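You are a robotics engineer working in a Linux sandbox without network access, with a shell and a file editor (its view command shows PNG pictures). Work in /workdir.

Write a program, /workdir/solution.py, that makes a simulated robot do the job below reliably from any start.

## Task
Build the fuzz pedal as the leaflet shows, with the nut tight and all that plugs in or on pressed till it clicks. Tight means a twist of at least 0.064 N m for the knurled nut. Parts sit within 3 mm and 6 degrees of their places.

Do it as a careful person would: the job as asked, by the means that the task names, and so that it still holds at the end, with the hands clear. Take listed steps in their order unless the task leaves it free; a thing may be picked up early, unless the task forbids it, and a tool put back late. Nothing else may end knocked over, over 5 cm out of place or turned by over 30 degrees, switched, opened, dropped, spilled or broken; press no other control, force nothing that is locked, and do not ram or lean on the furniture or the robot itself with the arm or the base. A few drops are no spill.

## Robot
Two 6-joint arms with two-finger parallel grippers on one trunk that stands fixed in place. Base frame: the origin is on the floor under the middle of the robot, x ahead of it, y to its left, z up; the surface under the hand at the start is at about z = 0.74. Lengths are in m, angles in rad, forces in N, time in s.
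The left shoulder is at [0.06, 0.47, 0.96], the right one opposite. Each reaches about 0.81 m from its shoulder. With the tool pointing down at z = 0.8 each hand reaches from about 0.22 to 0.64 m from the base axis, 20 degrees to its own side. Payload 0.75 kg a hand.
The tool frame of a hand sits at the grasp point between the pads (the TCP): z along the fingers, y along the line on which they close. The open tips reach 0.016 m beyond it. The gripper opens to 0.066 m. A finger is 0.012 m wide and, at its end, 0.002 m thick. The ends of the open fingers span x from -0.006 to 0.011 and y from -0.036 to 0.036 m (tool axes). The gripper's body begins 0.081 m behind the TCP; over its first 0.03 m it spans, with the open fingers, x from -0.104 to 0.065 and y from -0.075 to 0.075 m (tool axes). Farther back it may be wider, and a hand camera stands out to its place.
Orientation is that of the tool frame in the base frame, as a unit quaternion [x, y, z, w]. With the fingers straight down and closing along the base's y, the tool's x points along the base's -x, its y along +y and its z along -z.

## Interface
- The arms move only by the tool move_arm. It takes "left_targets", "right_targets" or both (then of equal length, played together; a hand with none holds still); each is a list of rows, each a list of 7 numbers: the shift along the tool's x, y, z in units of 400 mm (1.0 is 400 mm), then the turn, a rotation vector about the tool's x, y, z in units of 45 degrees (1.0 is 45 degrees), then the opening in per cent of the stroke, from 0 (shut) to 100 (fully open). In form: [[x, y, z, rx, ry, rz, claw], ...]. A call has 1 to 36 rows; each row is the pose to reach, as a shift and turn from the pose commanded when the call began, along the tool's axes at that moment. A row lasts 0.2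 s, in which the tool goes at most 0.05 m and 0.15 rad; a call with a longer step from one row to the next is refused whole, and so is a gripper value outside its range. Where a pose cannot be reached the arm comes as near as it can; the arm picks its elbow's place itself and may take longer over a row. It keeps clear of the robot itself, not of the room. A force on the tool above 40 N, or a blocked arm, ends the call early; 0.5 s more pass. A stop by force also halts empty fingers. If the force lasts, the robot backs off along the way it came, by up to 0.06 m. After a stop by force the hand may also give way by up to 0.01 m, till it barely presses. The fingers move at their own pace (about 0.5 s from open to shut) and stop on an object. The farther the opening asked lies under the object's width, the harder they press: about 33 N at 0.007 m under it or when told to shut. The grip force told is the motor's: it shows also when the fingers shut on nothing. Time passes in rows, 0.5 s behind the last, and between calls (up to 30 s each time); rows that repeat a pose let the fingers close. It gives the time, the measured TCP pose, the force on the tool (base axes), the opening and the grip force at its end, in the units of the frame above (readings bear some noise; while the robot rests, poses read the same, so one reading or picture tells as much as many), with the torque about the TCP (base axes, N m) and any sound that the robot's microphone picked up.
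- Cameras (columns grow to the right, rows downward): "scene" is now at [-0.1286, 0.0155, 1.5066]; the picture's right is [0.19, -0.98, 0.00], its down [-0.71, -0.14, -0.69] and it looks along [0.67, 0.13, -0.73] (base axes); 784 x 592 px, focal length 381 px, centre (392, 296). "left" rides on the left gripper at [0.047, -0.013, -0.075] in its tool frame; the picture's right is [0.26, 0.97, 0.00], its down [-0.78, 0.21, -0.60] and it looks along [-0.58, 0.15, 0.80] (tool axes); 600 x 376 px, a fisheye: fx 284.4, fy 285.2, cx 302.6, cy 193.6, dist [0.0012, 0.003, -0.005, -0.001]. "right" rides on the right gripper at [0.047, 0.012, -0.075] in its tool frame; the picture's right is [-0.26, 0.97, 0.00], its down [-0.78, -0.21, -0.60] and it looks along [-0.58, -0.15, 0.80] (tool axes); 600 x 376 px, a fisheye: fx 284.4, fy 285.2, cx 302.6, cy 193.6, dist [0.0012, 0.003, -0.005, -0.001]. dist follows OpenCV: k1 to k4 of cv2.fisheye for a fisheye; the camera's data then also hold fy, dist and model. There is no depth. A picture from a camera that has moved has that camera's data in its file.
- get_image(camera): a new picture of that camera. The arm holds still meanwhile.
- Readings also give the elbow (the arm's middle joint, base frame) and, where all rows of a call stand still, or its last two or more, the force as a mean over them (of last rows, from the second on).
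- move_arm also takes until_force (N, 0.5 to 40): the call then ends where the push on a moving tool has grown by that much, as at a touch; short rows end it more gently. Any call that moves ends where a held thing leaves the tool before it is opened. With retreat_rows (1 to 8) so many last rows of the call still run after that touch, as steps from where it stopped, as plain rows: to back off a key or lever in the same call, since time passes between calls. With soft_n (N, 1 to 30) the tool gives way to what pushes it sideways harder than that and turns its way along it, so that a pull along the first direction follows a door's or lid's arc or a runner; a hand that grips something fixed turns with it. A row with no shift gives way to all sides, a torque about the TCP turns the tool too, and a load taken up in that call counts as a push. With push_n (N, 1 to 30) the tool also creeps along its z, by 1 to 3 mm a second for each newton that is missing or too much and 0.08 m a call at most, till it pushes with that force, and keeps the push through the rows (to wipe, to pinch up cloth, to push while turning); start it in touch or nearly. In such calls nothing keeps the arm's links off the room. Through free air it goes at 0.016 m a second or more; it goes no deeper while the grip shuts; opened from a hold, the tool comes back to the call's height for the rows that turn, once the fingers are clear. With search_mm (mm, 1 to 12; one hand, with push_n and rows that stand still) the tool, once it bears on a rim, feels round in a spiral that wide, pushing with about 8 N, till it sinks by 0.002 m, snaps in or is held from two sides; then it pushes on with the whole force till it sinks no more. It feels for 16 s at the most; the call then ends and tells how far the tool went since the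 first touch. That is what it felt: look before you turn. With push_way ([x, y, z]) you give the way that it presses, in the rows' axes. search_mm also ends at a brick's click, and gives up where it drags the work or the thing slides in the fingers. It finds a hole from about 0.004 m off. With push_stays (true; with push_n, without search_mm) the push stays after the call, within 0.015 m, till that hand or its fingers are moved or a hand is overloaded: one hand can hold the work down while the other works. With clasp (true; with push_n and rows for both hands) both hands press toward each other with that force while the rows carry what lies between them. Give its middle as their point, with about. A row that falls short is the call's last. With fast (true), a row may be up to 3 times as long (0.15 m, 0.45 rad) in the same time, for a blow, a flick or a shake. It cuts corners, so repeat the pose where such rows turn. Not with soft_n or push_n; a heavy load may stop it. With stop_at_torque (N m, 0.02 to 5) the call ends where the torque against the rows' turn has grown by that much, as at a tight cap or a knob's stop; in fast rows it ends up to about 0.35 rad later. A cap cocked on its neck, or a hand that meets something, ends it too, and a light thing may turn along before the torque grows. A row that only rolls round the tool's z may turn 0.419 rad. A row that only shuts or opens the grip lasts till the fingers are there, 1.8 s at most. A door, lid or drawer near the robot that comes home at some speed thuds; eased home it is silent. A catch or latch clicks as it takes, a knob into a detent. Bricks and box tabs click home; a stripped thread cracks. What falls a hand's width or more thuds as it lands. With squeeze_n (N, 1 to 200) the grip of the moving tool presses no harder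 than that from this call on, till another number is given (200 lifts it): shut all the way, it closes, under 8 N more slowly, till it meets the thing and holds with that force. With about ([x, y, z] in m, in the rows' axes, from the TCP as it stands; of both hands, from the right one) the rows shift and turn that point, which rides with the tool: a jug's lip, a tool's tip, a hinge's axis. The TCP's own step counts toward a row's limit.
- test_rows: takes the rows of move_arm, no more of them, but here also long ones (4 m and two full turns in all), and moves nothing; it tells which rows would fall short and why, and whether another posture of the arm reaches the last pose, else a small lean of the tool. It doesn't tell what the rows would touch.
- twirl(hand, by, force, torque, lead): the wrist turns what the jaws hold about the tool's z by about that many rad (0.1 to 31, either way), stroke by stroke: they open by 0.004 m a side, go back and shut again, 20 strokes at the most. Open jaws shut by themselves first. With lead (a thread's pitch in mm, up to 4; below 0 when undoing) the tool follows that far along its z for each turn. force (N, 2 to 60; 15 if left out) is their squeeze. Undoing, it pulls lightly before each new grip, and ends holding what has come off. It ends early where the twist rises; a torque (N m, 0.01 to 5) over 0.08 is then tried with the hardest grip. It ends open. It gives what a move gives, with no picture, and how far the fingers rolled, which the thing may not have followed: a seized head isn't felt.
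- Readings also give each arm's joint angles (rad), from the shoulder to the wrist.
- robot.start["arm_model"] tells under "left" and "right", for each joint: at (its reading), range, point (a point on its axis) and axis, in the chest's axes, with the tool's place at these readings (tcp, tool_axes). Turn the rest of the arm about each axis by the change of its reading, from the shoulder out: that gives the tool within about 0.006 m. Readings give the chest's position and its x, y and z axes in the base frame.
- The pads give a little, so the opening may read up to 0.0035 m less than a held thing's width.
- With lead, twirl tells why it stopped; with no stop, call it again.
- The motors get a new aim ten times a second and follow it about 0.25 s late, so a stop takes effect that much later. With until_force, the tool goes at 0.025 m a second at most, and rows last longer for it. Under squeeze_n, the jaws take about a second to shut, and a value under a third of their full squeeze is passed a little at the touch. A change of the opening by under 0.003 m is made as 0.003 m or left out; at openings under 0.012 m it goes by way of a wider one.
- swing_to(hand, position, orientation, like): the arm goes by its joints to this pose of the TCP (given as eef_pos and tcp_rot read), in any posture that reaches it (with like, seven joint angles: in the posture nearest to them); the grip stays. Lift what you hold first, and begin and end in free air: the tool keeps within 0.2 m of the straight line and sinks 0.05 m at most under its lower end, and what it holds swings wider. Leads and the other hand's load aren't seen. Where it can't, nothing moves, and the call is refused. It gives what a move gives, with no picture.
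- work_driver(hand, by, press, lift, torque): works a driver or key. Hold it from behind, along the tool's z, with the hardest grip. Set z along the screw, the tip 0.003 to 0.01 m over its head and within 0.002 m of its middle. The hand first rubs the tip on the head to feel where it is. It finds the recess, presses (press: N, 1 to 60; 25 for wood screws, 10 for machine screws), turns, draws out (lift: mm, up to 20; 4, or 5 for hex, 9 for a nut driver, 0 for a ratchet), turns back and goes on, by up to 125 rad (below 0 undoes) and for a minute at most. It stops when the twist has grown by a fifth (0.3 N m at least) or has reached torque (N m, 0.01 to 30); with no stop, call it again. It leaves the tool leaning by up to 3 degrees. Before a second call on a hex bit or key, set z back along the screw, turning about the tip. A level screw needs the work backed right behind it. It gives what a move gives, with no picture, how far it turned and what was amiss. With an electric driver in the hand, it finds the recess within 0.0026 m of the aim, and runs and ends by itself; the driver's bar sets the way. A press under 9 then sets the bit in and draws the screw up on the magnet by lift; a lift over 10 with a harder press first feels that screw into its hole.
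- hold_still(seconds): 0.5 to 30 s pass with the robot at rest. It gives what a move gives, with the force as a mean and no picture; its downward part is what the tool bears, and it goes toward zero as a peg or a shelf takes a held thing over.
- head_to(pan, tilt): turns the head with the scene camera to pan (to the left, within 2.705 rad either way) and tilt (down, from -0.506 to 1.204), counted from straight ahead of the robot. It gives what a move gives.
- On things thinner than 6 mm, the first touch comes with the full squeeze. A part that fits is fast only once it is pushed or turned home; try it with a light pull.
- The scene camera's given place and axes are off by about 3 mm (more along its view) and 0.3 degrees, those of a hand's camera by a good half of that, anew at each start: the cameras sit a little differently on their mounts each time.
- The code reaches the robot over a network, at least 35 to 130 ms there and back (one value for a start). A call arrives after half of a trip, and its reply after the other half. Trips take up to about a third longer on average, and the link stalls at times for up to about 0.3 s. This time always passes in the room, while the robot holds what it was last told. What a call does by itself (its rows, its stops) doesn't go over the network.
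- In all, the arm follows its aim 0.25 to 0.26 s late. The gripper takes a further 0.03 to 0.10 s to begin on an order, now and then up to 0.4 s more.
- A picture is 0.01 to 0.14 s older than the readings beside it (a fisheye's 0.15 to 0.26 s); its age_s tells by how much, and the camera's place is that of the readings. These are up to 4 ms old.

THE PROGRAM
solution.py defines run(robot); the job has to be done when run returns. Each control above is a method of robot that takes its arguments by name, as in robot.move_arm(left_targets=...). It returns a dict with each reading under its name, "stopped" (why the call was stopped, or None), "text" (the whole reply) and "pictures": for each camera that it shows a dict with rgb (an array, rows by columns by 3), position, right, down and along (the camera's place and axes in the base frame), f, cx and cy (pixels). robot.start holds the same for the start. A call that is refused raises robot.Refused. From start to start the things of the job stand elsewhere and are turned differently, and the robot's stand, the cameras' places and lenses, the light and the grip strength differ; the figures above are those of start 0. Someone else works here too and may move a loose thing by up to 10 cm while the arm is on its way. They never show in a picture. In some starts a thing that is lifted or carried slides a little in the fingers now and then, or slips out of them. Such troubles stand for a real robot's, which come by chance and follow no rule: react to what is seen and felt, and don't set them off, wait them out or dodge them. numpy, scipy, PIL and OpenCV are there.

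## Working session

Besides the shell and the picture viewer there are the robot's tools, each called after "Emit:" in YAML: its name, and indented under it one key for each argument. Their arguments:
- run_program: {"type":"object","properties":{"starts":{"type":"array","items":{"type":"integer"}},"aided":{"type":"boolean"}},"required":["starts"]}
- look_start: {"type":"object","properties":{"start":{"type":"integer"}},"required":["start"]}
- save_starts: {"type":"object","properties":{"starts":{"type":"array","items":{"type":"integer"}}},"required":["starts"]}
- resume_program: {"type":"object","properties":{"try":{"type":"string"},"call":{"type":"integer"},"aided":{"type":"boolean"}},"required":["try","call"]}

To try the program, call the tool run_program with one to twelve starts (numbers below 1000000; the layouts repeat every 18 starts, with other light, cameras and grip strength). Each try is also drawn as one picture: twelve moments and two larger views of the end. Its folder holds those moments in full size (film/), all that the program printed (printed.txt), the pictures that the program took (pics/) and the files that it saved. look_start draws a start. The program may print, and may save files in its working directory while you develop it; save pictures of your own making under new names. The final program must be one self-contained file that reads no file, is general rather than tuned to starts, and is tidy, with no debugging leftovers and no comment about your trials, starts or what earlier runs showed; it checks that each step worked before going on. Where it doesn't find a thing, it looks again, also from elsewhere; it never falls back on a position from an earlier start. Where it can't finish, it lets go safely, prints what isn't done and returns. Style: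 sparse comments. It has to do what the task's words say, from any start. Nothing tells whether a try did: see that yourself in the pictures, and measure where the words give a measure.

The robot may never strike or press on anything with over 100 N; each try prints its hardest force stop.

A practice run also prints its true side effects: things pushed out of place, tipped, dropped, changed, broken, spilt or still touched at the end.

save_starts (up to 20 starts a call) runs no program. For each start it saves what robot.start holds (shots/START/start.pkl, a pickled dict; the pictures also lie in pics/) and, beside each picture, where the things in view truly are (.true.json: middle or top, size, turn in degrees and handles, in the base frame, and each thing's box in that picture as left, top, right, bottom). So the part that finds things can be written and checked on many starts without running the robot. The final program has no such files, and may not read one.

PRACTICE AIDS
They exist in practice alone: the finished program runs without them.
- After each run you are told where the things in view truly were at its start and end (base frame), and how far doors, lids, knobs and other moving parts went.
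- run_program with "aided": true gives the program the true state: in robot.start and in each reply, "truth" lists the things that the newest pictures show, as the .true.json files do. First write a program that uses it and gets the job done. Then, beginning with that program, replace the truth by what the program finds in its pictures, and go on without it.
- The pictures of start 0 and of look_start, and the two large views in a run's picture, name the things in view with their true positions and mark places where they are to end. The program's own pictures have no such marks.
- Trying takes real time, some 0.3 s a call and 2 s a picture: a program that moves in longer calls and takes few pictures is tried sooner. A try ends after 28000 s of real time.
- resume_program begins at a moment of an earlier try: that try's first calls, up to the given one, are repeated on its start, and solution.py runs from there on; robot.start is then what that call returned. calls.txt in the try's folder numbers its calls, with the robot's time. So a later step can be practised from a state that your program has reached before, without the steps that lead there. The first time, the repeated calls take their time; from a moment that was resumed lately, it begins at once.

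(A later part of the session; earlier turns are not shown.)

```bash
cd /workdir && cat src/f_arm.py src/h_plan.py
```

```text
# ---------------------------------------------------------------- arms

UPPER_ARM, UPPER_ARM_BEND, FOREARM, HAND_LENGTH = hypot(0.05955, 0.3), atan2(0.05955, 0.3), 0.3, 0.1997
WRIST_TO_TOOL = np.array([[0, 0, 1.0], [0, 1, 0], [-1, 0, 0]])
JOINT_LOW = np.array([-3.0, -1.7, 0.42, -2.2, 0.2, -2.95])
JOINT_HIGH = np.array([3.0, 1.17, 2.9, 2.2, 2.1, 2.95])
DOWN = np.diag([-1.0, 1, -1])
STROKE = 0.066
STIFFNESS = np.array([43, 265, 227, 26, 90, 10])


class Trouble(Exception):
    """Something did not go as planned."""


class Slid(Trouble):
    """The load no longer sits as it was gripped."""


class Stuck(Exception):
    """The job cannot go on."""


class Linkage:
    """An arm's kinematics, and what is known of the errors in its readings."""

    def __init__(self, hand, mount):
        self.hand, self.side = hand, 1 if hand == "right" else -1
        self.shoulder = np.array([0.06, -0.47 * self.side, 0.96])
        self.mount, self.offsets, self.balance = mount, np.zeros(6), np.ones(3)

    def shift(self, step):
        self.offsets = self.offsets + step

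    def forward(self, q):
        R = rot_z(self.side * q[0]) @ rot_y(q[1])
        p = self.shoulder + R @ [0.05955, 0, 0.3]
        R = R @ rot_y(q[2] - pi / 2)
        p = p + R[:, 0] * FOREARM
        R = R @ rot_x(self.side * q[3]) @ rot_y(q[4]) @ rot_x(self.side * q[5])
        return pose(p + R[:, 0] * HAND_LENGTH, R @ WRIST_TO_TOOL)

    def joints(self, T):
        """The joint angles for a tool pose, or for each of a list of them."""
        T = np.asarray(T)
        x, y, z = (T[..., :3, 3] - T[..., :3, 2] * HAND_LENGTH - self.shoulder).T
        span = np.clip(np.sqrt(x * x + y * y + z * z), 0.05, UPPER_ARM + FOREARM - 1e-6)
        lift = np.arctan2(np.hypot(x, y), z) - np.arccos((UPPER_ARM ** 2 + span ** 2 - FOREARM ** 2) / (2 * UPPER_ARM * span))
        bend = np.arccos((span ** 2 - UPPER_ARM ** 2 - FOREARM ** 2) / (2 * UPPER_ARM * FOREARM))
        turn = np.arctan2(y, x)
        forearm = Rotation.from_euler("ZY", np.array([turn, lift + bend - pi / 2]).T)
        W = (forearm.inv().as_matrix() @ T[..., :3, :3] @ WRIST_TO_TOOL.T).T
        return np.array([self.side * turn, lift - UPPER_ARM_BEND, bend + UPPER_ARM_BEND,
                         self.side * np.arctan2(W[0, 1], -W[0, 2]), np.arctan2(np.hypot(W[0, 1], W[0, 2]), W[0, 0]),
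                         self.side * np.arctan2(W[1, 0], W[2, 0])]).T

    def leeway(self, T):
        """How far the joints are from their limits at a pose; below zero it is out of reach."""
        q = self.joints(T) - self.offsets
        return np.minimum(q - JOINT_LOW, JOINT_HIGH - q).min(-1)

    def jacobian(self, q, rider=np.eye(4)):
        T = self.forward(q) @ rider
        return np.array([offset(self.forward(q + d * 1e-6) @ rider, T) * 1e6 for d in np.eye(6)]).T

    def camera(self, read):
        return self.forward(read + self.offsets) @ self.mount

    def view(self, picture, read, gap):
        view = View(picture, self.balance)
        view.arm, view.read, view.gap = self, read, gap
        self.refresh(view)
        return view

    def refresh(self, view):
        view.T, view.balance = self.camera(view.read), np.float32(self.balance)
        view.riders = [finger.at(inv(self.mount) @ finger.T) for finger in fingers(view.gap)]


def hull_points():
    def rings(low, high, shares, across):
        u, v = np.meshgrid(np.linspace(0, 1, across[0]), np.linspace(0, 1, across[1]))
        mix = np.stack([(1 - u) * (1 - v), u * (1 - v), u * v, (1 - u) * v], -1).reshape(-1, 4)
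        return np.vstack([mix @ (low + (high - low) * share) for share in shares])

    blade = rings(*np.split(FINGERS[1].prisms[0].points, 2), np.linspace(0, 1, 14) ** 1.5, (5, 2))
    carrier = rings(*np.split(box(3, 17, -50, -81, 52, 22, "finger").points, 2), (0, 1), (5, 2))
    face = grid(np.linspace(-104, 65, 12), np.linspace(-75, 75, 11), [-81]) * MM
    face = face[np.abs(face[:, 1]) < np.interp(face[:, 0], [-0.104, -0.042, 0.037, 0.065], [0.036, 0.076, 0.076, 0.046])]
    rim = face[ConvexHull(face[:, :2]).vertices]
    wrist = [rot_z(a * DEG) @ [0.055, 0, z] for a in range(0, 360, 45) for z in (-0.14, -0.17, -0.2)]
    return np.vstack([blade, carrier]), face, np.vstack([rim, rim - [0, 0, 0.03], wrist, [[-0.11, 0, -0.13]]])


FINGER_HULL, PALM_HULL, WRIST_HULL = hull_points()


def hull(gap):
    """Points on the outside of a hand, in its tool frame."""
    return np.vstack([(FINGER_HULL + [0, gap / 2, 0]) * [1, s, 1] for s in (-1, 1)] + [PALM_HULL, WRIST_HULL])


class Arm(Linkage):
    """Drives one arm, leaning against each joint's friction and learning how far it droops."""

    def __init__(self, robot, hand, readings, sounds):
        self.robot, self.hand, self.readings, self.sounds = robot, hand, readings, sounds
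        super().__init__(hand, inv(self.reported) @ View(readings["pictures"][hand]).T)
        self.aim, self.aim_known = self.read, False
        self.droop, self.lean = np.zeros(6), np.zeros(6)
        self.opening, self.load = STROKE, None

    def reading(self, name):
        return np.array(self.readings[f"{self.hand}_{name}"], float)

    @property
    def reported(self):
        return pose(self.reading("eef_pos"), Rotation.from_quat(self.reading("tcp_rot")).as_matrix())

    @property
    def read(self):
        return self.joints(self.reported)

    @property
    def tool(self):
        return self.forward(self.read + self.offsets)

    @property
    def gap(self):
        return float(self.reading("finger_gap"))

    def call(self, name, **arguments):
        try:
            reply = getattr(self.robot, name)(**arguments)
        except self.robot.Refused as refusal:
            raise Trouble(f"{name} was refused ({refusal})") from refusal
        self.readings.update(reply)
        self.sounds += re.findall(r"\w+", " ".join(re.findall(r"heard:(.*)", reply["text"])))
        return reply

    def send(self, aims, **options):
        """Plays joint aims as rows."""
        rows, aims = [], np.clip(aims, JOINT_LOW - 0.1, JOINT_HIGH + 0.045)
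        for before, after in zip([self.aim, *aims], aims):
            poses = [self.forward(q) for q in np.linspace(before, after, 5)]
            step = 4 * np.linalg.norm([offset(a, b).reshape(2, 3) for a, b in zip(poses[1:], poses)], axis=2).max(0)
            count = int(max(step / [0.046, 0.14])) + 1
            rows += list(np.linspace(before, after, count + 1)[1:])
        for part in np.array_split(np.array(rows), (len(rows) + 35) // 36):
            start = inv(self.forward(self.aim))
            steps = [offset(start @ self.forward(aim), np.eye(4)) / np.repeat([0.4, pi / 4], 3) for aim in part]
            targets = [[*step.tolist(), 100 * self.opening / STROKE] for step in steps]
            reply = self.call("move_arm", **{f"{self.hand}_targets": targets}, **options)
            self.aim = part[-1]
            if reply["stopped"] or "out of reach" in reply["text"]:
                self.aim, self.aim_known = self.read, False
                raise Trouble(reply["stopped"] or "a pose was out of reach")

    def aim_for(self, q, step):
        self.lean = np.clip(self.lean + step / 0.001, -1, 1)
        return q - self.offsets + self.droop + self.lean * np.array([5.3, 8.5 + 8.5 * abs(q[1]), 7.5, 3, 2, 4.5]) * 1e-3

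    def paced(self, path, stride):
        """Rows along a path of joint angles that start and end gently."""
        poses = [self.forward(q) for q in path]
        steps = np.array([offset(a, b) for a, b in zip(poses[1:], poses)])
        costs = np.maximum(np.linalg.norm(steps[:, :3], axis=1) / stride, np.linalg.norm(steps[:, 3:], axis=1) / 0.12)
        costs = np.r_[0, np.cumsum(costs + 1e-9)]
        count = int(costs[-1] + 1.7)
        marks = np.minimum((np.arange(count) + 0.5) / max(count - 1, 0.5), 1) * costs[-1]
        return list(np.array([np.interp(marks, costs, joint) for joint in np.transpose(path)]).T)

    def straight(self, start, end):
        return self.joints([nudge(start, offset(end, start) * share) for share in np.linspace(0, 1, 9)])

    def follow(self, rows, learn=0.8):
        aims = [self.aim_for(q, q - before) for before, q in zip([self.read + self.offsets] + rows, rows)]
        self.send(aims + aims[-1:])
        miss = (rows[-1] - self.offsets - self.read) * (np.abs(self.lean) > 0.9)
        self.droop = np.clip(self.droop + learn * miss * [1, 1, 1, 0.75, 0.6, 0.75], -0.05, 0.05)

    def line(self, T, stride=0.025, learn=0.8):
        self.follow(self.paced(self.straight(self.tool, T), stride), learn)

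    def descend(self, T, heights):
        """Comes down over T in small steps, each of which trims the last one's miss; gives the miss sideways."""
        for height in heights:
            self.line(raised(T, height), 0.004, 0.4)
        return np.linalg.norm(self.miss(T)[:2])

    def anchor(self):
        """Makes the robot's command equal to the aim again."""
        T = self.forward(self.aim)
        with suppress(Trouble):
            self.call("swing_to", hand=self.hand, position=T[:3, 3].tolist(),
                      orientation=Rotation.from_matrix(T[:3, :3]).as_quat().tolist(), like=self.reading("joint angles").tolist())
            self.aim_known = True

    def feel(self):
        """Feels round in a small spiral for the hole that the load has missed."""
        self.call("move_arm", **{f"{self.hand}_targets": [[0] * 7] * 3}, push_n=6, search_mm=2.5,
                  push_way=(-self.tool[2, :3]).tolist())
        self.aim, self.aim_known, self.lean = self.read + self.droop, False, np.zeros(6)
        self.anchor()

    def miss(self, T):
        """From the fingertips to where they would be at T."""
        return apply(T, FINGERTIP) - apply(self.tool, FINGERTIP)

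    def press(self, force):
        """Aims the joints so that the fingertips push straight down from where they are."""
        q = self.read + self.offsets
        give = -force * self.jacobian(q, pose(FINGERTIP))[2] / STIFFNESS
        self.lean = np.zeros(6)
        aim = self.aim_for(q, give * [0, 1, 1, 0, 0, 0]) + give
        self.send([*np.linspace(self.aim, aim, 5)[1:], aim])

    def relax(self):
        """Stops pushing, where the hand is."""
        self.lean = np.zeros(6)
        self.send([self.read + self.droop] * 2)

    def grip(self, opening):
        self.opening = min(opening, STROKE)
        self.send([self.aim] * 2)

    def roll(self, angle, pivot):
        """Turns clockwise about a point of the tool, by the wrist alone; gives the twist that this takes."""
        start, aims = self.read + self.offsets, []
        centre = apply(self.forward(start), pivot)
        for share in np.linspace(0, 1, int(abs(angle) / 0.13) + 2)[1:]:
            q = start + np.eye(6)[5] * self.side * angle * share
            q[3:5] += np.linalg.solve(self.jacobian(q, pose(pivot))[:2, 3:5], (centre - apply(self.forward(q), pivot))[:2])
            aims.append(self.aim + q - start)
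        self.send(aims + aims[-1:])
        return -self.reading("moment") @ self.tool[:3, 2]

    def look(self):
        return self.view(self.call("get_image", camera=self.hand)["pictures"][self.hand], self.read, self.gap)



# ---------------------------------------------------------------- planning

def floor(points):
    """The height of the table, or of the robot's own deck."""
    return np.where(points[..., 0] < 0.19, 0.85, TABLE)


class Bench:
    """What stands on the table, and the room that it leaves."""

    def __init__(self):
        self.bodies, self.missing, self.reserved = {}, {}, []
        self.fence, self.far, self.daring = ConvexHull(CORE), 0.6, 0.0

    def adopt(self, body, views):
        """Notes a part that these views show, and its stand if it lies on one."""
        name, scene = body.name, [other for other in self.others() if not other.name.startswith(body.name)]
        if name.split()[-1] in MARKS and body.T[2, 2] > 0.9:
            orient(best_views(views, body.centre, scene, 5, views), body, scene)
        if name in STANDS and len(body.model.prisms) > len(KIT[name].model.prisms):
            self.bodies[f"{name} stand"], body.model = Body(f"{name} stand", STANDS[name], body.T), KIT[name].model
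        self.bodies[name] = body
        self.missing.pop(name, None)

    def lose(self, body):
        """A body is to be looked for; till it is found, it is still avoided where it was."""
        self.missing[body.name] = body.centre

    @contextmanager
    def supposing(self, bodies):
        real, self.bodies = self.bodies, bodies
        try:
            yield
        finally:
            self.bodies = real

    def mark_out(self):
        """The parts show how far the free table top reaches."""
        points = np.vstack([body.points[:, :2] for body in self.bodies.values()] + [self.fence.points])
        self.fence, self.far = ConvexHull(points), max(self.far, points[:, 0].max() + 8 * MM)

    def outside(self, points):
        return (points[..., :2] @ self.fence.equations[:, :2].T + self.fence.equations[:, 2]).max(-1)

    def ground(self, points):
        """The height to stay above: table, strange things at the sides, leaflets at the back."""
        sides = np.clip(2 * (self.outside(points) - 0.03 - self.daring), 0, 0.09) * (np.abs(points[..., 1]) > 0.2)
        return floor(points) + np.maximum(sides, 2.8 * (points[..., 0] - self.far - self.daring))

    def others(self, name=None):
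        return [body for body in self.bodies.values() if body.name != name]

    def room(self, points, name, limit):
        """Each point's distance from all bodies but one, if under limit."""
        room = np.full(len(points), limit)
        for body in self.others(name):
            local = apply(inv(body.T), points)
            near = np.nonzero(((local > body.model.low - limit) & (local < body.model.high + limit)).all(1))[0]
            if len(near):
                room[near] = np.minimum(room[near], body.model.distance(local[near]))
        return room

    def free_space(self, points, name):
        """How far places on the table are from the nearest body but one, or from its known extent."""
        return np.min([0.01 - self.outside(points)] + [body.gap_to(points) for body in self.others(name) + self.reserved], 0)

    def gap_round(self, body):
        return self.free_space(apply(body.T, body.model.lattice), body.name).min()

    def clearance(self, T, gap, name, ground=True):
        """The room round a hand, in units of the least that will do."""
        local = hull(gap)
        points = apply(T, local)
        room = self.room(points, name, 0.012)
        if ground:
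            room = np.minimum(room, points[:, 2] - self.ground(points))
        return (room / (0.4 * MM + 0.035 * (FINGERTIP[2] - local[:, 2]))).min()

    def lift_needed(self, points, name, cruise=0.0):
        needed = (np.maximum(self.ground(points), TABLE + cruise) - points[:, 2]).max()
        for body in self.others(name):
            near = np.linalg.norm(points[:, :2] - body.centre[:2], axis=1) < body.model.radius + 0.015
            if near.any():
                needed = max(needed, body.points[:, 2].max() - points[near, 2].min())
        return max(needed + 0.015, 0.0)

    def travel(self, arm, T):
        """Up, across over everything on the way, and straight down to T; a load is carried low."""
        points, name = hull(max(arm.opening, arm.gap))[::3], arm.load and arm.load.name
        cruise = 0.05 if self.missing or not arm.load else 0.0
        if arm.load:
            points = np.vstack([points, arm.load.points, apply(arm.load.T, arm.load.model.lattice)])

        def lifted(T):
            return raised(T, self.lift_needed(apply(T, points), name, cruise))

        start, end = lifted(arm.tool), lifted(T)
        if not arm.aim_known:
            arm.line(start, learn=0)
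            arm.anchor()
        poses = [arm.forward(q) for q in np.linspace(arm.joints(start), arm.joints(end), 40)]
        lifts = ndimage.maximum_filter1d([self.lift_needed(apply(P, points), name, cruise) for P in poses], 5)
        poses = [raised(P, lift) for P, lift in zip(poses, ndimage.uniform_filter1d(lifts, 3))]
        legs = [arm.straight(arm.tool, poses[0]), arm.joints(poses), arm.straight(poses[-1], T)]
        legs = [np.clip(leg, JOINT_LOW + arm.offsets - 0.08, JOINT_HIGH + arm.offsets + 0.04) for leg in legs]
        arm.follow([q for leg, stride in zip(legs, (0.025, 0.035, 0.025)) for q in arm.paced(leg, stride)])


CORE = np.array([[0.3, -0.2], [0.3, 0.2], [0.58, 0.2], [0.58, -0.2]])
```

```bash
cd /workdir && cat src/g_find.py
```

```text
# ---------------------------------------------------------------- finding the parts

WORK_AREA = np.array([[0.14, -0.58], [0.78, 0.5]])
FAR = 0.42


def blobs(view, key):
    """Patches of a colour: pixel, place over the table, area in mm2, and whether all of it shows."""
    mask = np.uint8((agreement(view.look, COLOURS.index(key)) > 0) & view.clear)
    mask = cv2.morphologyEx(mask, cv2.MORPH_CLOSE, np.ones((3, 3), np.uint8))
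    _, labels, stats, centres = cv2.connectedComponentsWithStats(mask)
    cut = set(np.unique(labels[cv2.dilate(np.uint8(~view.clear), np.ones((3, 3), np.uint8)) > 0]))
    places = view.on_level(centres, TABLE + 8 * MM)
    ranges = np.linalg.norm(places - view.T[:3, 3], axis=1)
    areas = stats[:, cv2.CC_STAT_AREA] * (ranges / MM / view.focal[0]) ** 2
    wanted = (stats[:, cv2.CC_STAT_AREA] >= 10) & (ranges < FAR) & (places[:, :2] > WORK_AREA[0]).all(1) & (places[:, :2] < WORK_AREA[1]).all(1)
    return [(centres[i], places[i], areas[i], i not in cut) for i in np.nonzero(wanted)[0] if i]


def clusters(points, radius):
    """Index lists of the points that lie together, the fullest first."""
    points, groups = np.array(points).reshape(-1, 3), []
    near = np.linalg.norm(points[:, None] - points, axis=2) < radius
    while near.any():
        groups.append(np.nonzero(near[near.sum(1).argmax()])[0])
        near[groups[-1]] = near[:, groups[-1]] = False
    return groups


def resting(model, R, place):
    """The pose of a model that lies on the table, turned by R, with its main piece over place."""
    return pose([*(place[:2] - (R @ model.centres[0])[:2]), TABLE - (model.points @ R[2]).min()], R)


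class Patch:
    """What a view shows on a level grid round a place, to be compared with a model laid there."""

    def __init__(self, view, model, key, place, reach, scene):
        self.eye, self.key, self.shifts = view.T[:3, 3], COLOURS.index(key), 0
        self.cell = min(model.radius / 14, 2.5 * MM)
        self.margin = int(reach / self.cell)
        half = int(1.15 * (model.radius + min(model.radius, 0.015)) / self.cell) + self.margin
        steps = np.arange(-half, half + 1) * self.cell
        points = place + np.stack(np.meshgrid(steps, steps, [0]), -1)[:, :, 0]
        uv = np.float32(view.project(points))
        rays = unit(points - self.eye)
        others = [body for body in scene + view.others if np.linalg.norm(body.centre - place) < body.model.radius + 2 * half * self.cell]
        self.seen = np.float32((cv2.remap(np.uint8(view.clear), uv, None, cv2.INTER_NEAREST) > 0) &
                               (cast(others, self.eye, rays.reshape(-1, 3))[1] < 0).reshape(uv.shape[:2]))
        inner = slice(self.margin, len(steps) - self.margin)
        self.rays, look = rays[inner, inner], cv2.remap(view.look, uv, None, cv2.INTER_LINEAR)
        slack = np.ones((3, 3) if model.radius > 0.04 else (1, 1), np.uint8)
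        self.agree = {c: cv2.dilate(np.float32(agreement(look, c)), slack) * self.seen for c in {*model.colours, self.key, BARE}}

    def compare(self, body):
        """For each shift of the body: its likeness, and the share of it in sight."""
        depth, prism = body.model.cast(apply(inv(body.T), self.eye), self.rays.reshape(-1, 3) @ body.T[:3, :3])
        colour = np.where(prism < 0, -1, body.model.colours[prism]).reshape(self.rays.shape[:2])
        # Only the top of a white thing is brighter than the table.
        height = np.where(colour == WHITE, depth.reshape(colour.shape) * self.rays[..., 2], -1)
        colour[(colour == WHITE) & (height < height.max() - 0.7 * MM)] = BARE
        shape = np.uint8(colour >= 0)
        ring = np.float32(cv2.dilate(shape, np.ones((7, 7), np.uint8)) - cv2.dilate(shape, np.ones((3, 3), np.uint8)))
        layers = {c: np.float32(colour == c) for c in np.unique(colour[colour >= 0])}
        weights = {c: (layer.sum() + 10) ** -0.5 for c, layer in layers.items()}
        total = sum(weights[c] * layers[c].sum() for c in layers)
        likeness = sum(cv2.matchTemplate(self.agree[c], layers[c] * weights[c], cv2.TM_CCORR) for c in layers) / total
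        likeness -= cv2.matchTemplate(np.maximum(self.agree[self.key], 0), ring, cv2.TM_CCORR) / ring.sum()
        return likeness, cv2.matchTemplate(self.seen, np.float32(shape), cv2.TM_CCORR) / shape.sum()


def best_views(views, place, scene, count, favoured):
    def merit(view):
        uv = view.project(place + np.array([[0, 0, 0], [1, 0, 0], [-1, 0, 0], [0, 1, 0], [0, -1, 0]]) * 0.012)
        uv = uv[view.inside(uv)]
        shown = (view.colours_at(scene, uv)[1] < 0).sum() if len(uv) else 0
        distance = np.linalg.norm(place - view.T[:3, 3])
        return shown ** 2 / distance * (distance < FAR) * (1 if view in favoured else 0.4)

    merits = np.array([merit(view) for view in views])
    return [views[i] for i in np.argsort(-merits)[:count] if merits[i] > 0.3 * merits.max()]


def likeness(views, body, key, scene):
    """How well the colours of the pictures go with a body."""
    place = apply(body.T, body.model.centres[0])
    sums = np.sum([Patch(view, body.model, key, place, 0, scene).compare(body) for view in views], 0).ravel()
    return sums[0] / (sums[1] + 0.1)


def fit_lying(views, body, scene, reaches, rise=0.3, tilt=0.5):
    """Fits a body whose height and tilt are known within so many mm and degrees; gives how well the pictures bear it out."""
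    fit = Fit(scene).free(body, [8, 8, rise], [tilt, tilt, 15]).see(views, [body])
    for view in views[1:]:
        fit.free(view, 0.5, 0.15)
    before = [view.T for view in views]
    fit.solve(reaches)
    for view, T in zip(views, before):
        view.T = T
    return fit.support()


def orient(views, body, scene):
    """Turns a body about its axis till its mark lies where the views show it; gives by what margin."""
    points, measure, count = MARKS[body.name.split()[-1]]
    turns, scores = [body.T @ pose(R=rot_z(2 * pi * k / count)) for k in range(count)], []
    for T in turns:
        values = [[-1e-9]]
        for view in views:
            world = apply(T, points)
            uv = view.project(world)
            depth = view.colours_at([body.at(T)] + scene, uv)[0]
            shown = view.inside(uv) & (depth > np.linalg.norm(world - view.T[:3, 3], axis=1) - 1.5 * MM)
            if shown.any():
                values.append(measure(cv2.remap(view.look, np.float32(uv[None, shown]), None, cv2.INTER_LINEAR)[0]))
        scores.append(np.concatenate(values).mean())
    body.T = turns[np.argmax(scores)]
    return max(scores) - np.median(scores)


def pointer_angle(view, knob):
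    """By how much the pale line on a knob's top is turned from where its pose has it."""
    along, across = np.arange(2, 6.3, 0.25), np.arange(-2, 2.1, 0.2)

    def paleness(angle):
        points = grid(across, along, [16]) @ rot_z(angle).T * MM
        look = cv2.remap(view.look, np.float32(view.project(apply(knob.T, points))[None]), None, cv2.INTER_LINEAR)[0]
        vivid = np.hypot(look[:, 0], look[:, 1]).reshape(len(along), -1)
        return ramp(-vivid / np.percentile(vivid, 75), -0.8, -0.3) + 1e-9

    angle = max(np.arange(-pi, pi, 6 * DEG), key=lambda angle: paleness(angle)[:, np.abs(across) < 0.7].sum())
    weights = paleness(angle)
    return angle - np.clip(np.polyfit(along, weights @ across / weights.sum(1), 1)[0], -0.2, 0.2)


def recognise(views, judges, name, part, place, reach, scene):
    """The best pose of a part within reach of a place, as (score, body); its colours are scored in the judges' views."""
    model, guesses = part.model, []
    for R in part.rests:
        middle = apply(resting(model, R, place), model.centres[0])
        patches = [Patch(view, model, part.key, middle, reach, scene) for view in views]
        cell, margin, odd = patches[0].cell, patches[0].margin, 0.08 * (R is not part.rests[0])
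        turns = part.turns if abs(R[2, 2]) > 0.9 else 1
        count = int(2.6 * model.radius / cell / turns) if turns else 1
        for yaw in np.arange(count) * 2 * pi / (count * (turns or 1)):
            body = Body(name, model, resting(model, rot_z(yaw) @ R, place))
            alike, shown = np.sum([patch.compare(body) for patch in patches], 0)
            score = alike / (shown + 0.3 * len(views))
            row, column = np.unravel_index(score.argmax(), score.shape)
            body.shift(np.array([column - margin, row - margin, 0, 0, 0, 0]) * cell)
            guesses.append((score.max() - odd, odd, body))
    guesses.sort(key=lambda guess: -guess[0])
    pixels = np.clip(1.5 * cell * views[0].focal[0] / np.linalg.norm(place - views[0].T[:3, 3]), 3, 8)
    results = []
    for score, odd, body in guesses:
        if score < max(guesses[0][0] - 0.12, 0) or len(results) == 4:
            break
        if all(np.abs(body.points - other.points).max() > 0.45 * model.radius for _, other in results):
            support = fit_lying(views, body, scene, (pixels, 0.6 * pixels, 1.8))
            results.append(((support + likeness(judges, body, part.key, scene)) / 2 - odd, body))
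    return max(results, key=lambda result: result[0], default=(0.0, None))


def find_parts(views, parts, scene):
    """Looks for these parts (name: Part) wherever the views show their colours; gives name: (score, body)."""
    found, scene = {}, list(scene)
    for key in ("orange", "board", "brass", "teal", "purple", "green", "red", "blue", "yellow", "gold", "white", "black"):
        names = [name for name, part in parts.items() if part.key == key]
        if not names:
            continue
        area, large = parts[names[0]].area, parts[names[0]].model.radius > 0.04
        seeds = [(view, place) for view in views for uv, place, size, _ in blobs(view, key)
                 if min(0.2 * area, 300) < size < 2.5 * area and view.colours_at(scene, uv[None])[1][0] < 0]
        results, sure = [], []
        for group in clusters([place for _, place in seeds], 0.06 if large else 0.012)[:4 + 2 * len(names)]:
            place, showing = np.mean([seeds[i][1] for i in group], 0), [seeds[i][0] for i in group]
            chosen = best_views(views, place, scene, 2 if large else 3, showing)
            judges = best_views(views, place, scene, 7, views) if large else chosen
            here = [recognise(chosen, judges, name, part, place, 0.06 if large else 0.01, scene)
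                    for name in names for part in dict.fromkeys([parts[name], ON_STAND.get(name)]) if part and chosen]
            results += [result for result in here if result[1]]
            sure += [body.name for score, body in here if score > 0.6 and score == max(s for s, _ in here)]
            if all(sure.count(name) > (name.startswith("transistor") and len(names) > 1) for name in names):
                break
        for score, body in sorted(results, key=lambda result: -result[0]):
            taken = any(other.distance(body.centre[None])[0] < 4 * MM for other in scene if other.name != f"{body.name} stand")
            if score > 0.28 and body.name not in found and not taken:
                found[body.name] = score, body
                scene.append(body)
    return found


class Surplus:
    """For each colour, by how much it goes better with the pixels of a view than the known bodies do."""

    def __init__(self, view, scene):
        look, clear = view.look[::2, ::2], view.clear[::2, ::2]
        depth, _, _, expected = view.colours_at(scene, grid(np.arange(0, view.size[0], 2), np.arange(0, view.size[1], 2)))
        agree = np.array([agreement(look, colour) for colour in range(len(COLOURS))])
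        about = [cv2.dilate(np.uint8(expected == colour).reshape(clear.shape), np.ones((3, 3))) for colour in range(len(COLOURS))]
        self.view, self.depth, self.clear = view, np.where(clear, depth.reshape(clear.shape), 0), clear
        self.agree, self.gain = agree, (agree - np.where(about, agree, -1).max(0)) * clear

    def at(self, points):
        """The rows and columns of points, and their ranges (infinite where hidden)."""
        column, row = np.moveaxis(np.clip(self.view.project(points) / 2 + 0.5, 0, self.view.size / 2 - 1).astype(int), -1, 0)
        ranges = np.linalg.norm(points - self.view.T[:3, 3], axis=-1)
        return row, column, np.where((ranges < self.depth[row, column] + 2 * MM) & (points[..., 2] > TABLE - 2 * MM), ranges, np.inf)

    def tally(self, model, centres, turns):
        """For each pose of a model: the gain over the part of the picture that it covers, and the mean agreement there."""
        ways, points, colours = model.aspects
        k = (np.einsum("pij,pi->pj", turns, self.view.T[:3, 3] - centres) @ ways.T).argmax(1)
        row, column, ranges = self.at((points[k] - model.centre) @ turns.transpose(0, 2, 1) + centres[:, None])
        size, where = (colours[k] >= 0) / ranges ** 2, (colours[k], row, column)
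        return (self.gain[where] * size).sum(1), (self.agree[where] * size).sum(1) / (size.sum(1) + 100)


def find_stray(views, name, part, place, scene):
    """The best pose of a part near a place, at any height and tilt, as (score, body)."""
    model, key, rng = part.model, COLOURS.index(part.key), np.random.default_rng(0)
    clues, steps = [Surplus(view, scene) for view in views], np.arange(-0.07, 0.071, 0.004)
    space = grid(place[0] + steps, place[1] + steps, TABLE + np.arange(0.004, 0.066, 0.004))
    votes = 0
    for clue in clues:
        row, column, _ = clue.at(space)
        votes += np.sqrt(cv2.GaussianBlur(np.float32(ramp(clue.gain[key], 0.3, 1)), (0, 0), 250 * model.radius))[row, column]
    odds = (votes + 1e-3) ** 8
    centres = space[rng.choice(len(space), 2500, p=odds / odds.sum())]
    turns = Rotation.random(len(centres), rng).as_matrix()
    turns[:1200] = [rot_z(rng.uniform(0, 2 * pi)) @ part.rests[k % len(part.rests)] for k in range(1200)]

    def merit(centres, turns):
        return sum(clue.tally(model, centres, turns)[0] for clue in clues)

    merits = merit(centres, turns)
    for count, spread in zip((500, 250, 120, 60, 60, 40, 40, 40, 40, 40), np.geomspace(0.25, 0.04, 10)):
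        best = np.argsort(-merits)[:count]
        centres, turns, merits = centres[best], turns[best], merits[best]
        for _ in range(max(2, 400 // count)):
            tried = (centres + rng.normal(0, 0.6 * spread * model.radius, (count, 3)),
                     Rotation.from_rotvec(rng.normal(0, spread, (count, 3))).as_matrix() @ turns)
            gains = merit(*tried)
            better = gains > merits
            centres[better], turns[better], merits[better] = tried[0][better], tried[1][better], gains[better]
    results, tried = [], []
    for i in np.argsort(-merits):
        body = Body(name, model, pose(centres[i] - turns[i] @ model.centre, turns[i]))
        if len(tried) < 6 and merits[i] > max(0.7 * merits.max(), 0) and all(
                other.distance(body.points).max() > 0.15 * model.radius for other in tried):
            tried.append(body.at(body.T))
            support = fit_lying(views, body, scene, (6, 4, 2.5, 1.5), 4, 10)
            alike = np.mean([clue.tally(model, body.centre[None], body.T[None, :3, :3])[1] for clue in clues])
            results.append(((support + min(alike, support)) / 2, body))
            print("      stray", round(merits[i]), round(support, 2), round(alike, 2), body.centre * 1e3, body.T[2, :3])  #D
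    return max(results, key=lambda result: result[0], default=(0.0, None))


class Spot(Outline):
    """A point seen at a pixel, in the guise of an outline."""

    def __init__(self, view, body, uv):
        self.view, self.body, self.points, self.uv, self.normal = view, body, np.zeros((2, 3)), np.array([uv, uv]), np.eye(2)
        self.miss, self.trust, self.quality = np.zeros(2), np.full(2, 0.3), np.ones(2)


class Calibration(Fit):
    """A fit in which each view is tied to its arm, whose joints read wrong by unknown offsets."""

    def __init__(self, views, scene=()):
        super().__init__(scene)
        self.views, self.arms = views, list(dict.fromkeys(view.arm for view in views))
        self.nodes = views + self.arms

    def normal_equations(self, scale):
        H, g = super().normal_equations(scale)
        root = 1 / np.repeat([0.6 * MM, 0.003], 3)
        for view in self.views:
            k = np.r_[self.columns(view), self.columns(view.arm)]
            J = np.c_[np.eye(6), -view.arm.jacobian(view.read + view.arm.offsets, view.arm.mount)] * root[:, None]
            H[np.ix_(k, k)] += J.T @ J
            g[k] -= J.T @ (root * offset(view.T, view.arm.camera(view.read)))
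        for arm in self.arms:
            k = self.columns(arm)
            H[k, k] += np.eye(6) / 0.03 ** 2
            g[k] -= arm.offsets / 0.03 ** 2
        return H, g


def calibrate_roughly(views):
    """Finds the joint offsets that make the views agree on where the coloured patches are."""
    keys = {"red": 340, "yellow": 340, "blue": 340, "purple": 380, "green": 380, "gold": 150, "teal": 900}
    seen = {key: [(view, uv) for view in views for uv, _, area, whole in blobs(view, key) if whole and 0.5 < area / size < 1.6]
            for key, size in keys.items()}
    for radius, scale in ((0.045, 12), (0.025, 6), (0.012, 3), (0.008, 2)):
        fit = Calibration(views)
        for sightings in seen.values():
            places = [view.on_level(uv, TABLE + 8 * MM) for view, uv in sightings]
            for group in clusters(places, radius):
                if len(group) > 1:
                    mark = Body("mark", None, pose(np.mean([places[i] for i in group], 0)))
                    fit.free(mark, [50, 50, 1.5], 1)
                    fit.outlines += [Spot(sightings[i][0], mark, sightings[i][1]) for i in group]
        for factor in (2, 1.4, 1, 1):
            fit.step(factor * scale)


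def calibrate_finely(views, bodies):
    fit = Calibration(views, bodies)
    for body in bodies:
        fit.free(body, [50, 50, 0.3], [0.3, 0.3, 10])
        fit.see([view for view in views if np.linalg.norm(body.centre - view.T[:3, 3]) < 0.34], [body])
    return fit.solve((3, 2, 1.5))


def find_kit(views):
    """Finds the parts, calibrates the arms on the plainest, then looks anew for the rest."""
    calibrate_roughly(views)
    kit = KIT | ON_STAND
    plain = {name: part for name, part in kit.items() if part.key not in ("white", "black", "gold")}
    found = {name: result for name, result in find_parts(views, plain, []).items() if result[0] > 0.5}
    calibrate_finely(views, [body for _, body in found.values()])
    rest = {name: part for name, part in kit.items() if name not in found}
    found |= find_parts(views, rest, [body for _, body in found.values()])
    calibrate_finely(views, [body for score, body in found.values() if score > 0.4])
    return found


def balance_colours(views):
    """Sets each camera's gains so that the table comes out mid grey."""
    table = np.stack(np.meshgrid(np.linspace(0.3, 0.6, 15), np.linspace(-0.2, 0.2, 15), [TABLE]), -1).reshape(-1, 3)
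    pixels = []
    for view in views:
        uv = view.project(table)
        u, v = uv[view.inside(uv)].astype(int).T
        pixels.append(view.raw[v, u][view.clear[v, u]] + 1.0)
    pixels = np.vstack(pixels)
    level = pixels.mean(1, keepdims=True)
    return PALETTE["table"][0] / (np.median(level) * np.median(pixels / level, 0))


def fit_mount(views):
    """The camera's pose on the hand, from where it sees the fingers in all these views."""
    eye, pair = copy.copy(views[0]), fingers(views[0].gap)
    eye.T, eye.riders = eye.arm.mount, []
    eye.raw = np.sort([view.raw for view in views], axis=0)[len(views) // 2:-2].mean(0)
    fit = Fit().free(eye, 2.5, 0.2)
    steps = np.arange(-8, 8.1, 0.8) * MM
    shifts = np.stack(np.meshgrid(steps, steps, steps), -1).reshape(-1, 3)
    contrast = 0
    for finger in pair:
        outline = Outline(eye, finger, pair, spacing=6)
        uv = eye.project(apply(finger.T, outline.points) - shifts[:, None])
        contrast += (eye.sample(uv + 3 * outline.normal) - eye.sample(uv - 3 * outline.normal)).mean((1, 2))
    eye.shift(np.r_[shifts[contrast.argmax()], 0, 0, 0])
    for reach in (4, 3, 2, 1.5):
        fit.outlines = [Outline(eye, finger, pair, spacing=1.5) for finger in pair]
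        for outline in fit.outlines:
            outline.inner[:] = BLACK
            outline.trust *= np.where(outline.points[:, 2] > -0.015, 1, 0.1)
            outline.match(reach)
        for scale in (1.0, 0.7):
            fit.step(scale * reach)
    return eye.T
```

```bash
cd /workdir && cat src/i_moves.py
```

```text
class Move:
    """A way for an arm to take a body to a goal; grasp is the tool's pose in the body's frame."""

    def __init__(self, arm, body, grasp, hold, spare, goal):
        self.arm, self.body, self.grasp, self.spare, self.goal = arm, body, grasp, spare, goal
        self.width, self.play, self.fits, self.held, self.alarms = hold.width, hold.play, False, inv(grasp), 0


def pad_middle(turn, depth):
    """The middle of the level line across the pads that lies depth over their lowest corner, in the tool's frame."""
    corners = FINGERS[1].prisms[0].points[[0, 1, 5, 4]] * [1, 0, 1]
    heights = corners @ turn[2] - (corners @ turn[2]).min() - depth
    return np.mean([a + (b - a) * h / (h - k) for a, b, h, k in
                    zip(corners, np.roll(corners, 1, 0), heights, np.roll(heights, 1)) if h * k < 0], 0)


def grasps(body, holds, steepest, skew=0.0):
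    """Tool poses that pinch a body with a level closing line, each with its hold and merit; skew takes it by the corners."""
    R, found = body.T[:3, :3], []
    for hold in holds:
        if hold.axis is not None:
            closings = [s * rot_z(turn) @ R[:, hold.axis] for s in (-1, 1) for turn in {skew, -skew}]
            hold = copy.copy(hold)
            hold.width *= cos(skew) + sin(skew)
        elif abs(R[2, 2]) > 0.9:
            closings = [rot_z(a * DEG)[:, 0] for a in range(0, 360, 15)]
        else:
            closings = [s * unit(np.cross(UP, R[:, 2])) for s in (-1, 1)]
        for y, tilt, depth in itertools.product(closings, np.arange(-49, 50, 7) * DEG, hold.depths):
            if abs(y[2]) < 0.3 and abs(tilt) <= steepest and hold.width < STROKE - 5 * MM:
                z = unit(np.cross(y, UP) * sin(tilt) + np.cross(y, np.cross(y, UP)) * cos(tilt))
                turn = np.array([np.cross(y, z), y, z]).T
                if hold.axis is None and abs(R[2, 2]) > 0.9:
                    middle = pad_middle(turn, depth)
                else:
                    middle = FINGERTIP - UP * (depth - 5 * MM * abs(sin(tilt))) / cos(tilt)
                found.append((pose(apply(body.T, hold.centre) - turn @ middle, turn), hold, hold.merit + 80 * (depth - hold.depths[0])))
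    return found


def ease(arm, tools, margin=0.0):
    """How well an arm manages these tool poses; minus infinity where it does not."""
    higher = tools + pose([0, 0, 0.05]) - np.eye(4)
    leeway = np.minimum(arm.leeway(tools), arm.leeway(higher))
    wrists = (tools[:, :3, :3] @ WRIST_HULL.T + tools[:, :3, 3:]).transpose(0, 2, 1)
    clear = (wrists[..., 2] > floor(wrists) + 3 * MM).all(1)
    return np.where((leeway > margin) & clear, np.minimum(leeway / 0.3, 1) - 2 * (1 + tools[:, 2, 2]), -np.inf)


class Planner:
    """Chooses arms, grasps and places to set things down."""

    def __init__(self, bench, arms):
        self.bench, self.arms, self.builder, self.parts = bench, arms, None, dict(KIT)

    def taking(self, body, tool, hold):
        """The spare opening with which the hand can go down round a body, and its merit."""
        if body.distance(apply(tool, hull(hold.width + 1.2 * MM)[:2 * len(FINGER_HULL)])).min() < 0:
            return 0, -np.inf
        for spare, merit in ((12 * MM, 0), (8 * MM, -0.3), (5 * MM, -0.8)):
            spare = min(spare, STROKE - hold.width)
            clearance = min(self.bench.clearance(tool, hold.width + s, body.name) for s in (0, spare))
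            if clearance >= 1:
                return spare, merit + min(clearance, 3) / 4
        return 0, -np.inf

    def transfer(self, body, goal_sets, steepest=pi, facing=None, skew=0.0, sink=0.0):
        """The best move of a body to each set of goal poses in turn, where there is one.

        facing is a point on whose side the camera should be at the goal; sink is the room needed under the fingers there.
        """
        options = grasps(body, self.parts[body.name].holds, steepest, skew)
        if not options:
            return
        tools, taking = np.array([tool for tool, _, _ in options]), cache(lambda i: self.taking(body, *options[i][:2]))
        starts = np.array([ease(arm, tools) + [merit for _, _, merit in options] for arm in self.arms])
        if not any(taking(i)[0] for i in np.argsort(-starts.max(0)) if starts[:, i].max() > -np.inf):
            return
        for goals in goal_sets:
            pairs = []
            for arm, start in zip(self.arms, starts):
                usable = np.nonzero(start > -np.inf)[0]
                for goal in goals if len(usable) else ():
                    ends = goal @ inv(body.T) @ tools[usable]
                    merits = start[usable] + ease(arm, ends, 0.02 if facing is None else 0.07)
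                    if facing is not None:
                        merits += 0.4 * np.clip(ends[:, :2, 0] @ (facing - goal[:3, 3])[:2] / 0.02, -1, 1)
                    pairs += [(merits[k], arm, usable[k], goal, ends[k]) for k in np.nonzero(merits > -np.inf)[0]]
            best, tried = (-np.inf, None), 0
            for merit, arm, i, goal, end in sorted(pairs, key=lambda pair: -pair[0]):
                if merit + 1.5 < best[0] or tried > (40 if best[1] else 250):
                    break
                hold, (spare, bonus) = options[i][1], taking(i)
                if not spare:
                    starts[:, i] = -np.inf
                    continue
                tried += 1
                clearance = self.bench.clearance(raised(end, -sink), hold.width + LET_GO, body.name)
                merit += bonus + min(clearance, 3) / 4
                if clearance >= 1 and merit > best[0]:
                    best = merit, Move(arm, body, inv(body.T) @ tools[i], hold, spare, goal)
            if best[1]:
                yield best[1]

    def fitting(self, body):
        """The move that takes a body straight to its place on the pedal, if there is one."""
        part, pedal = self.parts[body.name], self.bench.bodies["base"]
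        if body.T[2, 2] < 0.95:
            return None
        place = raised(pedal.T @ part.place, part.drop)
        count = part.turns or 12
        goals = [place @ pose(R=rot_z(2 * pi * k / count)) for k in range(count)]
        steepest, sink = (50 * DEG, 0) if body.name in STANDS else (15 * DEG, 2 * MM)
        for move in self.transfer(body, [goals], steepest, pedal.centre, sink=sink):
            move.fits = True
            return move

    def spots(self, body):
        """Free places on the table, first those that the builder reaches easily."""
        places = grid(np.arange(0.22, 0.6, 0.015), np.arange(-0.36, 0.36, 0.015), [TABLE])
        gaps = self.bench.free_space(places, body.name) - min(body.model.radius, 0.02 if body.model.radius < 0.04 else 0.035)
        reach = np.linalg.norm((places - self.builder.shoulder)[:, :2], axis=1)
        merits = np.minimum(gaps, 0.03) / 0.015 - np.clip((np.abs(reach - 0.45) - 0.08) / 0.04, 0, 2)
        merits -= np.linalg.norm(places - body.centre, axis=1) / 0.15
        chosen = []
        for i in np.argsort(-merits):
            if gaps[i] > 0.004 and all(np.linalg.norm(places[i] - p) > 0.025 for p in chosen):
                chosen.append(places[i])
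        return chosen

    def setting_down(self, body, turns=(0,), good=lambda moved: True, skew=0.0):
        """Moves that set a body down on a free spot, raised by one of these turns, so that it is good."""
        R = body.T[:3, :3]
        hinge = unit(np.cross(R[:, 2], UP)) if abs(R[2, 2]) < 0.95 else R[:, 1]
        sets = ([body.at(resting(body.model, rot_z(yaw) @ rot(hinge * turn) @ R, spot))
                 for yaw in np.arange(12) * pi / 6 for turn in turns] for spot in self.spots(body))
        yield from self.transfer(body, ([moved.T for moved in each if self.bench.gap_round(moved) > 0.008 and good(moved)]
                                        for each in sets), skew=skew)

    def staging(self, body):
        """A move that sets a body down where, and how, it is easier to take on."""
        def handier(arms, skew=0.0):
            for steepest in [30 * DEG] if upright else tipped - np.array([48, 41, 34]) * DEG:
                if self.can_take(body, arms, steepest):
                    break
                yield from self.setting_down(body, good=lambda moved: self.can_take(moved, arms, steepest), skew=skew)

        tipped = angle_between(body.T[:3, 2], UP)
        if tipped > 2.3:
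            return next(self.setting_down(body, [pi / 2, -pi / 2]), None)
        upright = tipped < 0.3
        raising = [0] if upright else tipped - np.array([0, 8, 16]) * DEG
        ready = (move for move in itertools.islice(self.setting_down(body, raising), 30) if self.fitting(settled(body.at(move.goal))))
        return next(itertools.chain(ready, handier([self.builder]), () if upright else self.setting_down(body, raising),
                                    *(handier(self.arms, skew) for skew in SKEWS)), None)

    def aside(self, body):
        """A move that just takes a body out of the way."""
        return self.boldly(lambda: next((move for skew in SKEWS for move in self.setting_down(body, skew=skew)), None))

    def boldly(self, plan):
        """The plan that goes least far into the unknown round the parts."""
        for self.bench.daring in (0, 0.012, 0.025, 0.04, 0.06):
            move = plan()
            if move:
                return move

    def clearing(self, body):
        """A move that takes a close neighbour of a body away."""
        gaps = {other: other.gap_to(body.points).min() for other in self.bench.others(body.name)
                if other.name in KIT and other.name not in ("base", *STANDS)}
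        return next(filter(None, (self.aside(other) for other in sorted(gaps, key=gaps.get) if gaps[other] < 0.03)), None)

    def workplace(self):
        """Chooses the builder; gives the next move toward a place for the pedal that serves, or None if it is there."""
        bodies, pedal = self.bench.bodies, self.bench.bodies["base"]
        thin = [bodies[name] for name in STANDS if name in bodies]
        loose = [body for body in bodies.values() if body.name in KIT and body.model.radius < 0.04 and body not in thin]
        fixed = {name: body for name, body in bodies.items() if body not in loose}
        poses = np.array([pedal.T] + [pose([x, y, TABLE], rot_z(yaw * DEG)) for x in np.arange(0.25, 0.52, 0.015)
                                      for y in np.arange(-0.24, 0.24, 0.015) for yaw in range(0, 360, 15)])

        def placed(points):
            return (poses[:, :3, :3] @ points.T + poses[:, :3, 3:]).transpose(0, 2, 1)

        outlines = placed(pedal.model.lattice[pedal.model.lattice[:, 2] == 0])
        with self.bench.supposing(fixed):
            gaps = self.bench.free_space(outlines, "base").min(1)
        in_way = np.zeros((len(loose), len(poses)), bool)
        for k, body in enumerate(loose):
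            gap = body.gap_to(outlines).min(1)
            in_way[k], gaps = gap < 0.008, np.where(gap < 0.008, gaps, np.minimum(gaps, gap))
        work = placed(np.array([part.place[:3, 3] for part in KIT.values()]))
        reaches = np.array([np.linalg.norm((work - arm.shoulder)[..., :2], axis=2).max(1) for arm in self.arms])
        merits = np.minimum(gaps, 0.03) / 0.015 - np.maximum(reaches - 0.54, 0) / 0.03 - np.maximum(reaches[::-1] - 0.6, 0) / 0.04
        merits -= 1.5 * in_way.sum(0) + np.maximum(0.285 - work[..., 0].min(1), 0) / 0.005
        merits[:, 0] += 1.5
        merits[(reaches > 0.585) | (gaps < 0.006)] = -np.inf
        tried = []
        for k, i in zip(*np.unravel_index(np.argsort(-merits, axis=None), merits.shape)):
            if merits[k, i] == -np.inf or len(tried) > 60:
                break
            if any(k == j and np.abs(work[m] - work[i]).max() < 0.025 for j, m in tried):
                continue
            tried.append((k, i))
            self.builder, there = self.arms[k], {"base": pedal.at(poses[i])}
            cleared = fixed | {body.name: body for body, out in zip(loose, in_way[:, i]) if not out}
            with self.bench.supposing(cleared | there):
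                if not all(self.boldly(lambda: self.fitting(body)) for body in thin):
                    continue
            with self.bench.supposing(cleared):
                move = self.boldly(lambda: next(self.transfer(pedal, [[poses[i]]]), None)) if i else None
            if in_way[:, i].any() and (move or not i):
                self.bench.reserved = [there["base"]]
                move, self.bench.reserved = self.aside(loose[in_way[:, i].argmax()]), []
            if move or not (i or in_way[:, i].any()):
                return move
        raise Stuck("there is no room to build in")

    def viewpoint(self, place, earlier, active, height=0.085):
        """An arm and a tool pose that show a place from another side than the earlier views did."""
        best = -np.inf, None, None
        seen = [unit(view.T[:3, 3] - place) for view in earlier]
        for arm in self.arms:
            outward = unit((place - arm.shoulder) * [1, 1, 0])
            turns = [rot(np.cross(outward, UP) * lean * DEG) @ rot_z(yaw * DEG) @ DOWN
                     for lean in (-15, 0, 20, 40) for yaw in range(0, 360, 30)]
            tools = np.array([pose(place - R @ [0.015, 0, height], R) for R in turns])
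            for merit, T in zip(ease(arm, tools), tools):
                side = unit(apply(T, arm.mount[:3, 3]) - place)
                merit += 2 * min([angle_between(side, other) for other in seen] + [0.6]) + 0.7 * (arm is active)
                if merit > best[0]:
                    T = raised(T, self.bench.lift_needed(apply(T, hull(STROKE)), None))
                    merit -= 20 * (T[2, 3] - place[2] - height)
                    best = max(best, (merit if arm.leeway(T) > 0 else -np.inf, arm, T), key=lambda choice: choice[0])
        return best[1:]

    def fingertip(self, spot):
        """The arm and the hand's turn with which shut fingertips best press on a spot."""
        tools = np.array([pose(spot - R @ FINGERTIP, R) for R in (rot_z(a * DEG) @ DOWN for a in range(0, 360, 15))])
        rooms = np.array([min(self.bench.clearance(raised(T, 1.5 * MM), 0, None), 3) for T in tools])
        merits = np.array([ease(arm, tools) + rooms + (arm is self.builder) for arm in self.arms])
        k, i = np.unravel_index(merits.argmax(), merits.shape)
        return self.arms[k], tools[i, :3, :3]

    def assemble(self, names):
        """Makes these parts pieces of the pedal."""
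        pedal = self.parts["base"] = copy.copy(KIT["base"])
        prisms = list(pedal.model.prisms)
        for name in names:
            prisms += [prism.moved(KIT[name].place) for prism in KIT[name].model.prisms]
            if KIT[name].model.radius > 0.04:
                pedal.key, pedal.area = KIT[name].key, KIT[name].area
        pedal.model = self.bench.bodies["base"].model = Model(prisms)

    def can_take(self, body, arms, steepest):
        """Whether one of these arms can take a body easily, with its hand within an angle of the body's axis."""
        options = [o for o in grasps(body, self.parts[body.name].holds, pi) if angle_between(-o[0][:3, 2], body.T[:3, 2]) < steepest]
        eases = np.max([ease(arm, np.array([tool for tool, _, _ in options])) for arm in arms], 0) if options else []
        return any(e > -0.3 and self.taking(body, tool, hold)[1] > 0.3 for e, (tool, hold, _) in zip(eases, options))


def settled(body):
    """A body that was let go nearly upright, once it has fallen onto its foot."""
    axis = np.cross(body.T[:3, 2], UP)
    if body.T[2, 2] < 0.9:
        return body
    return body.at(resting(body.model, rot(unit(axis) * angle_between(body.T[:3, 2], UP)) @ body.T[:3, :3],
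                           apply(body.T, body.model.centres[0])))


LET_GO, SKEWS = 4 * MM, (0, 15 * DEG, 32 * DEG)
ORDER = ["battery", "board", "transistor 1", "transistor 2", "black jack", "white jack", "blue pot", "yellow pot", "red pot",
         "switch", "cover", "washer", "nut", "cap", "blue knob", "yellow knob", "red knob"]
```

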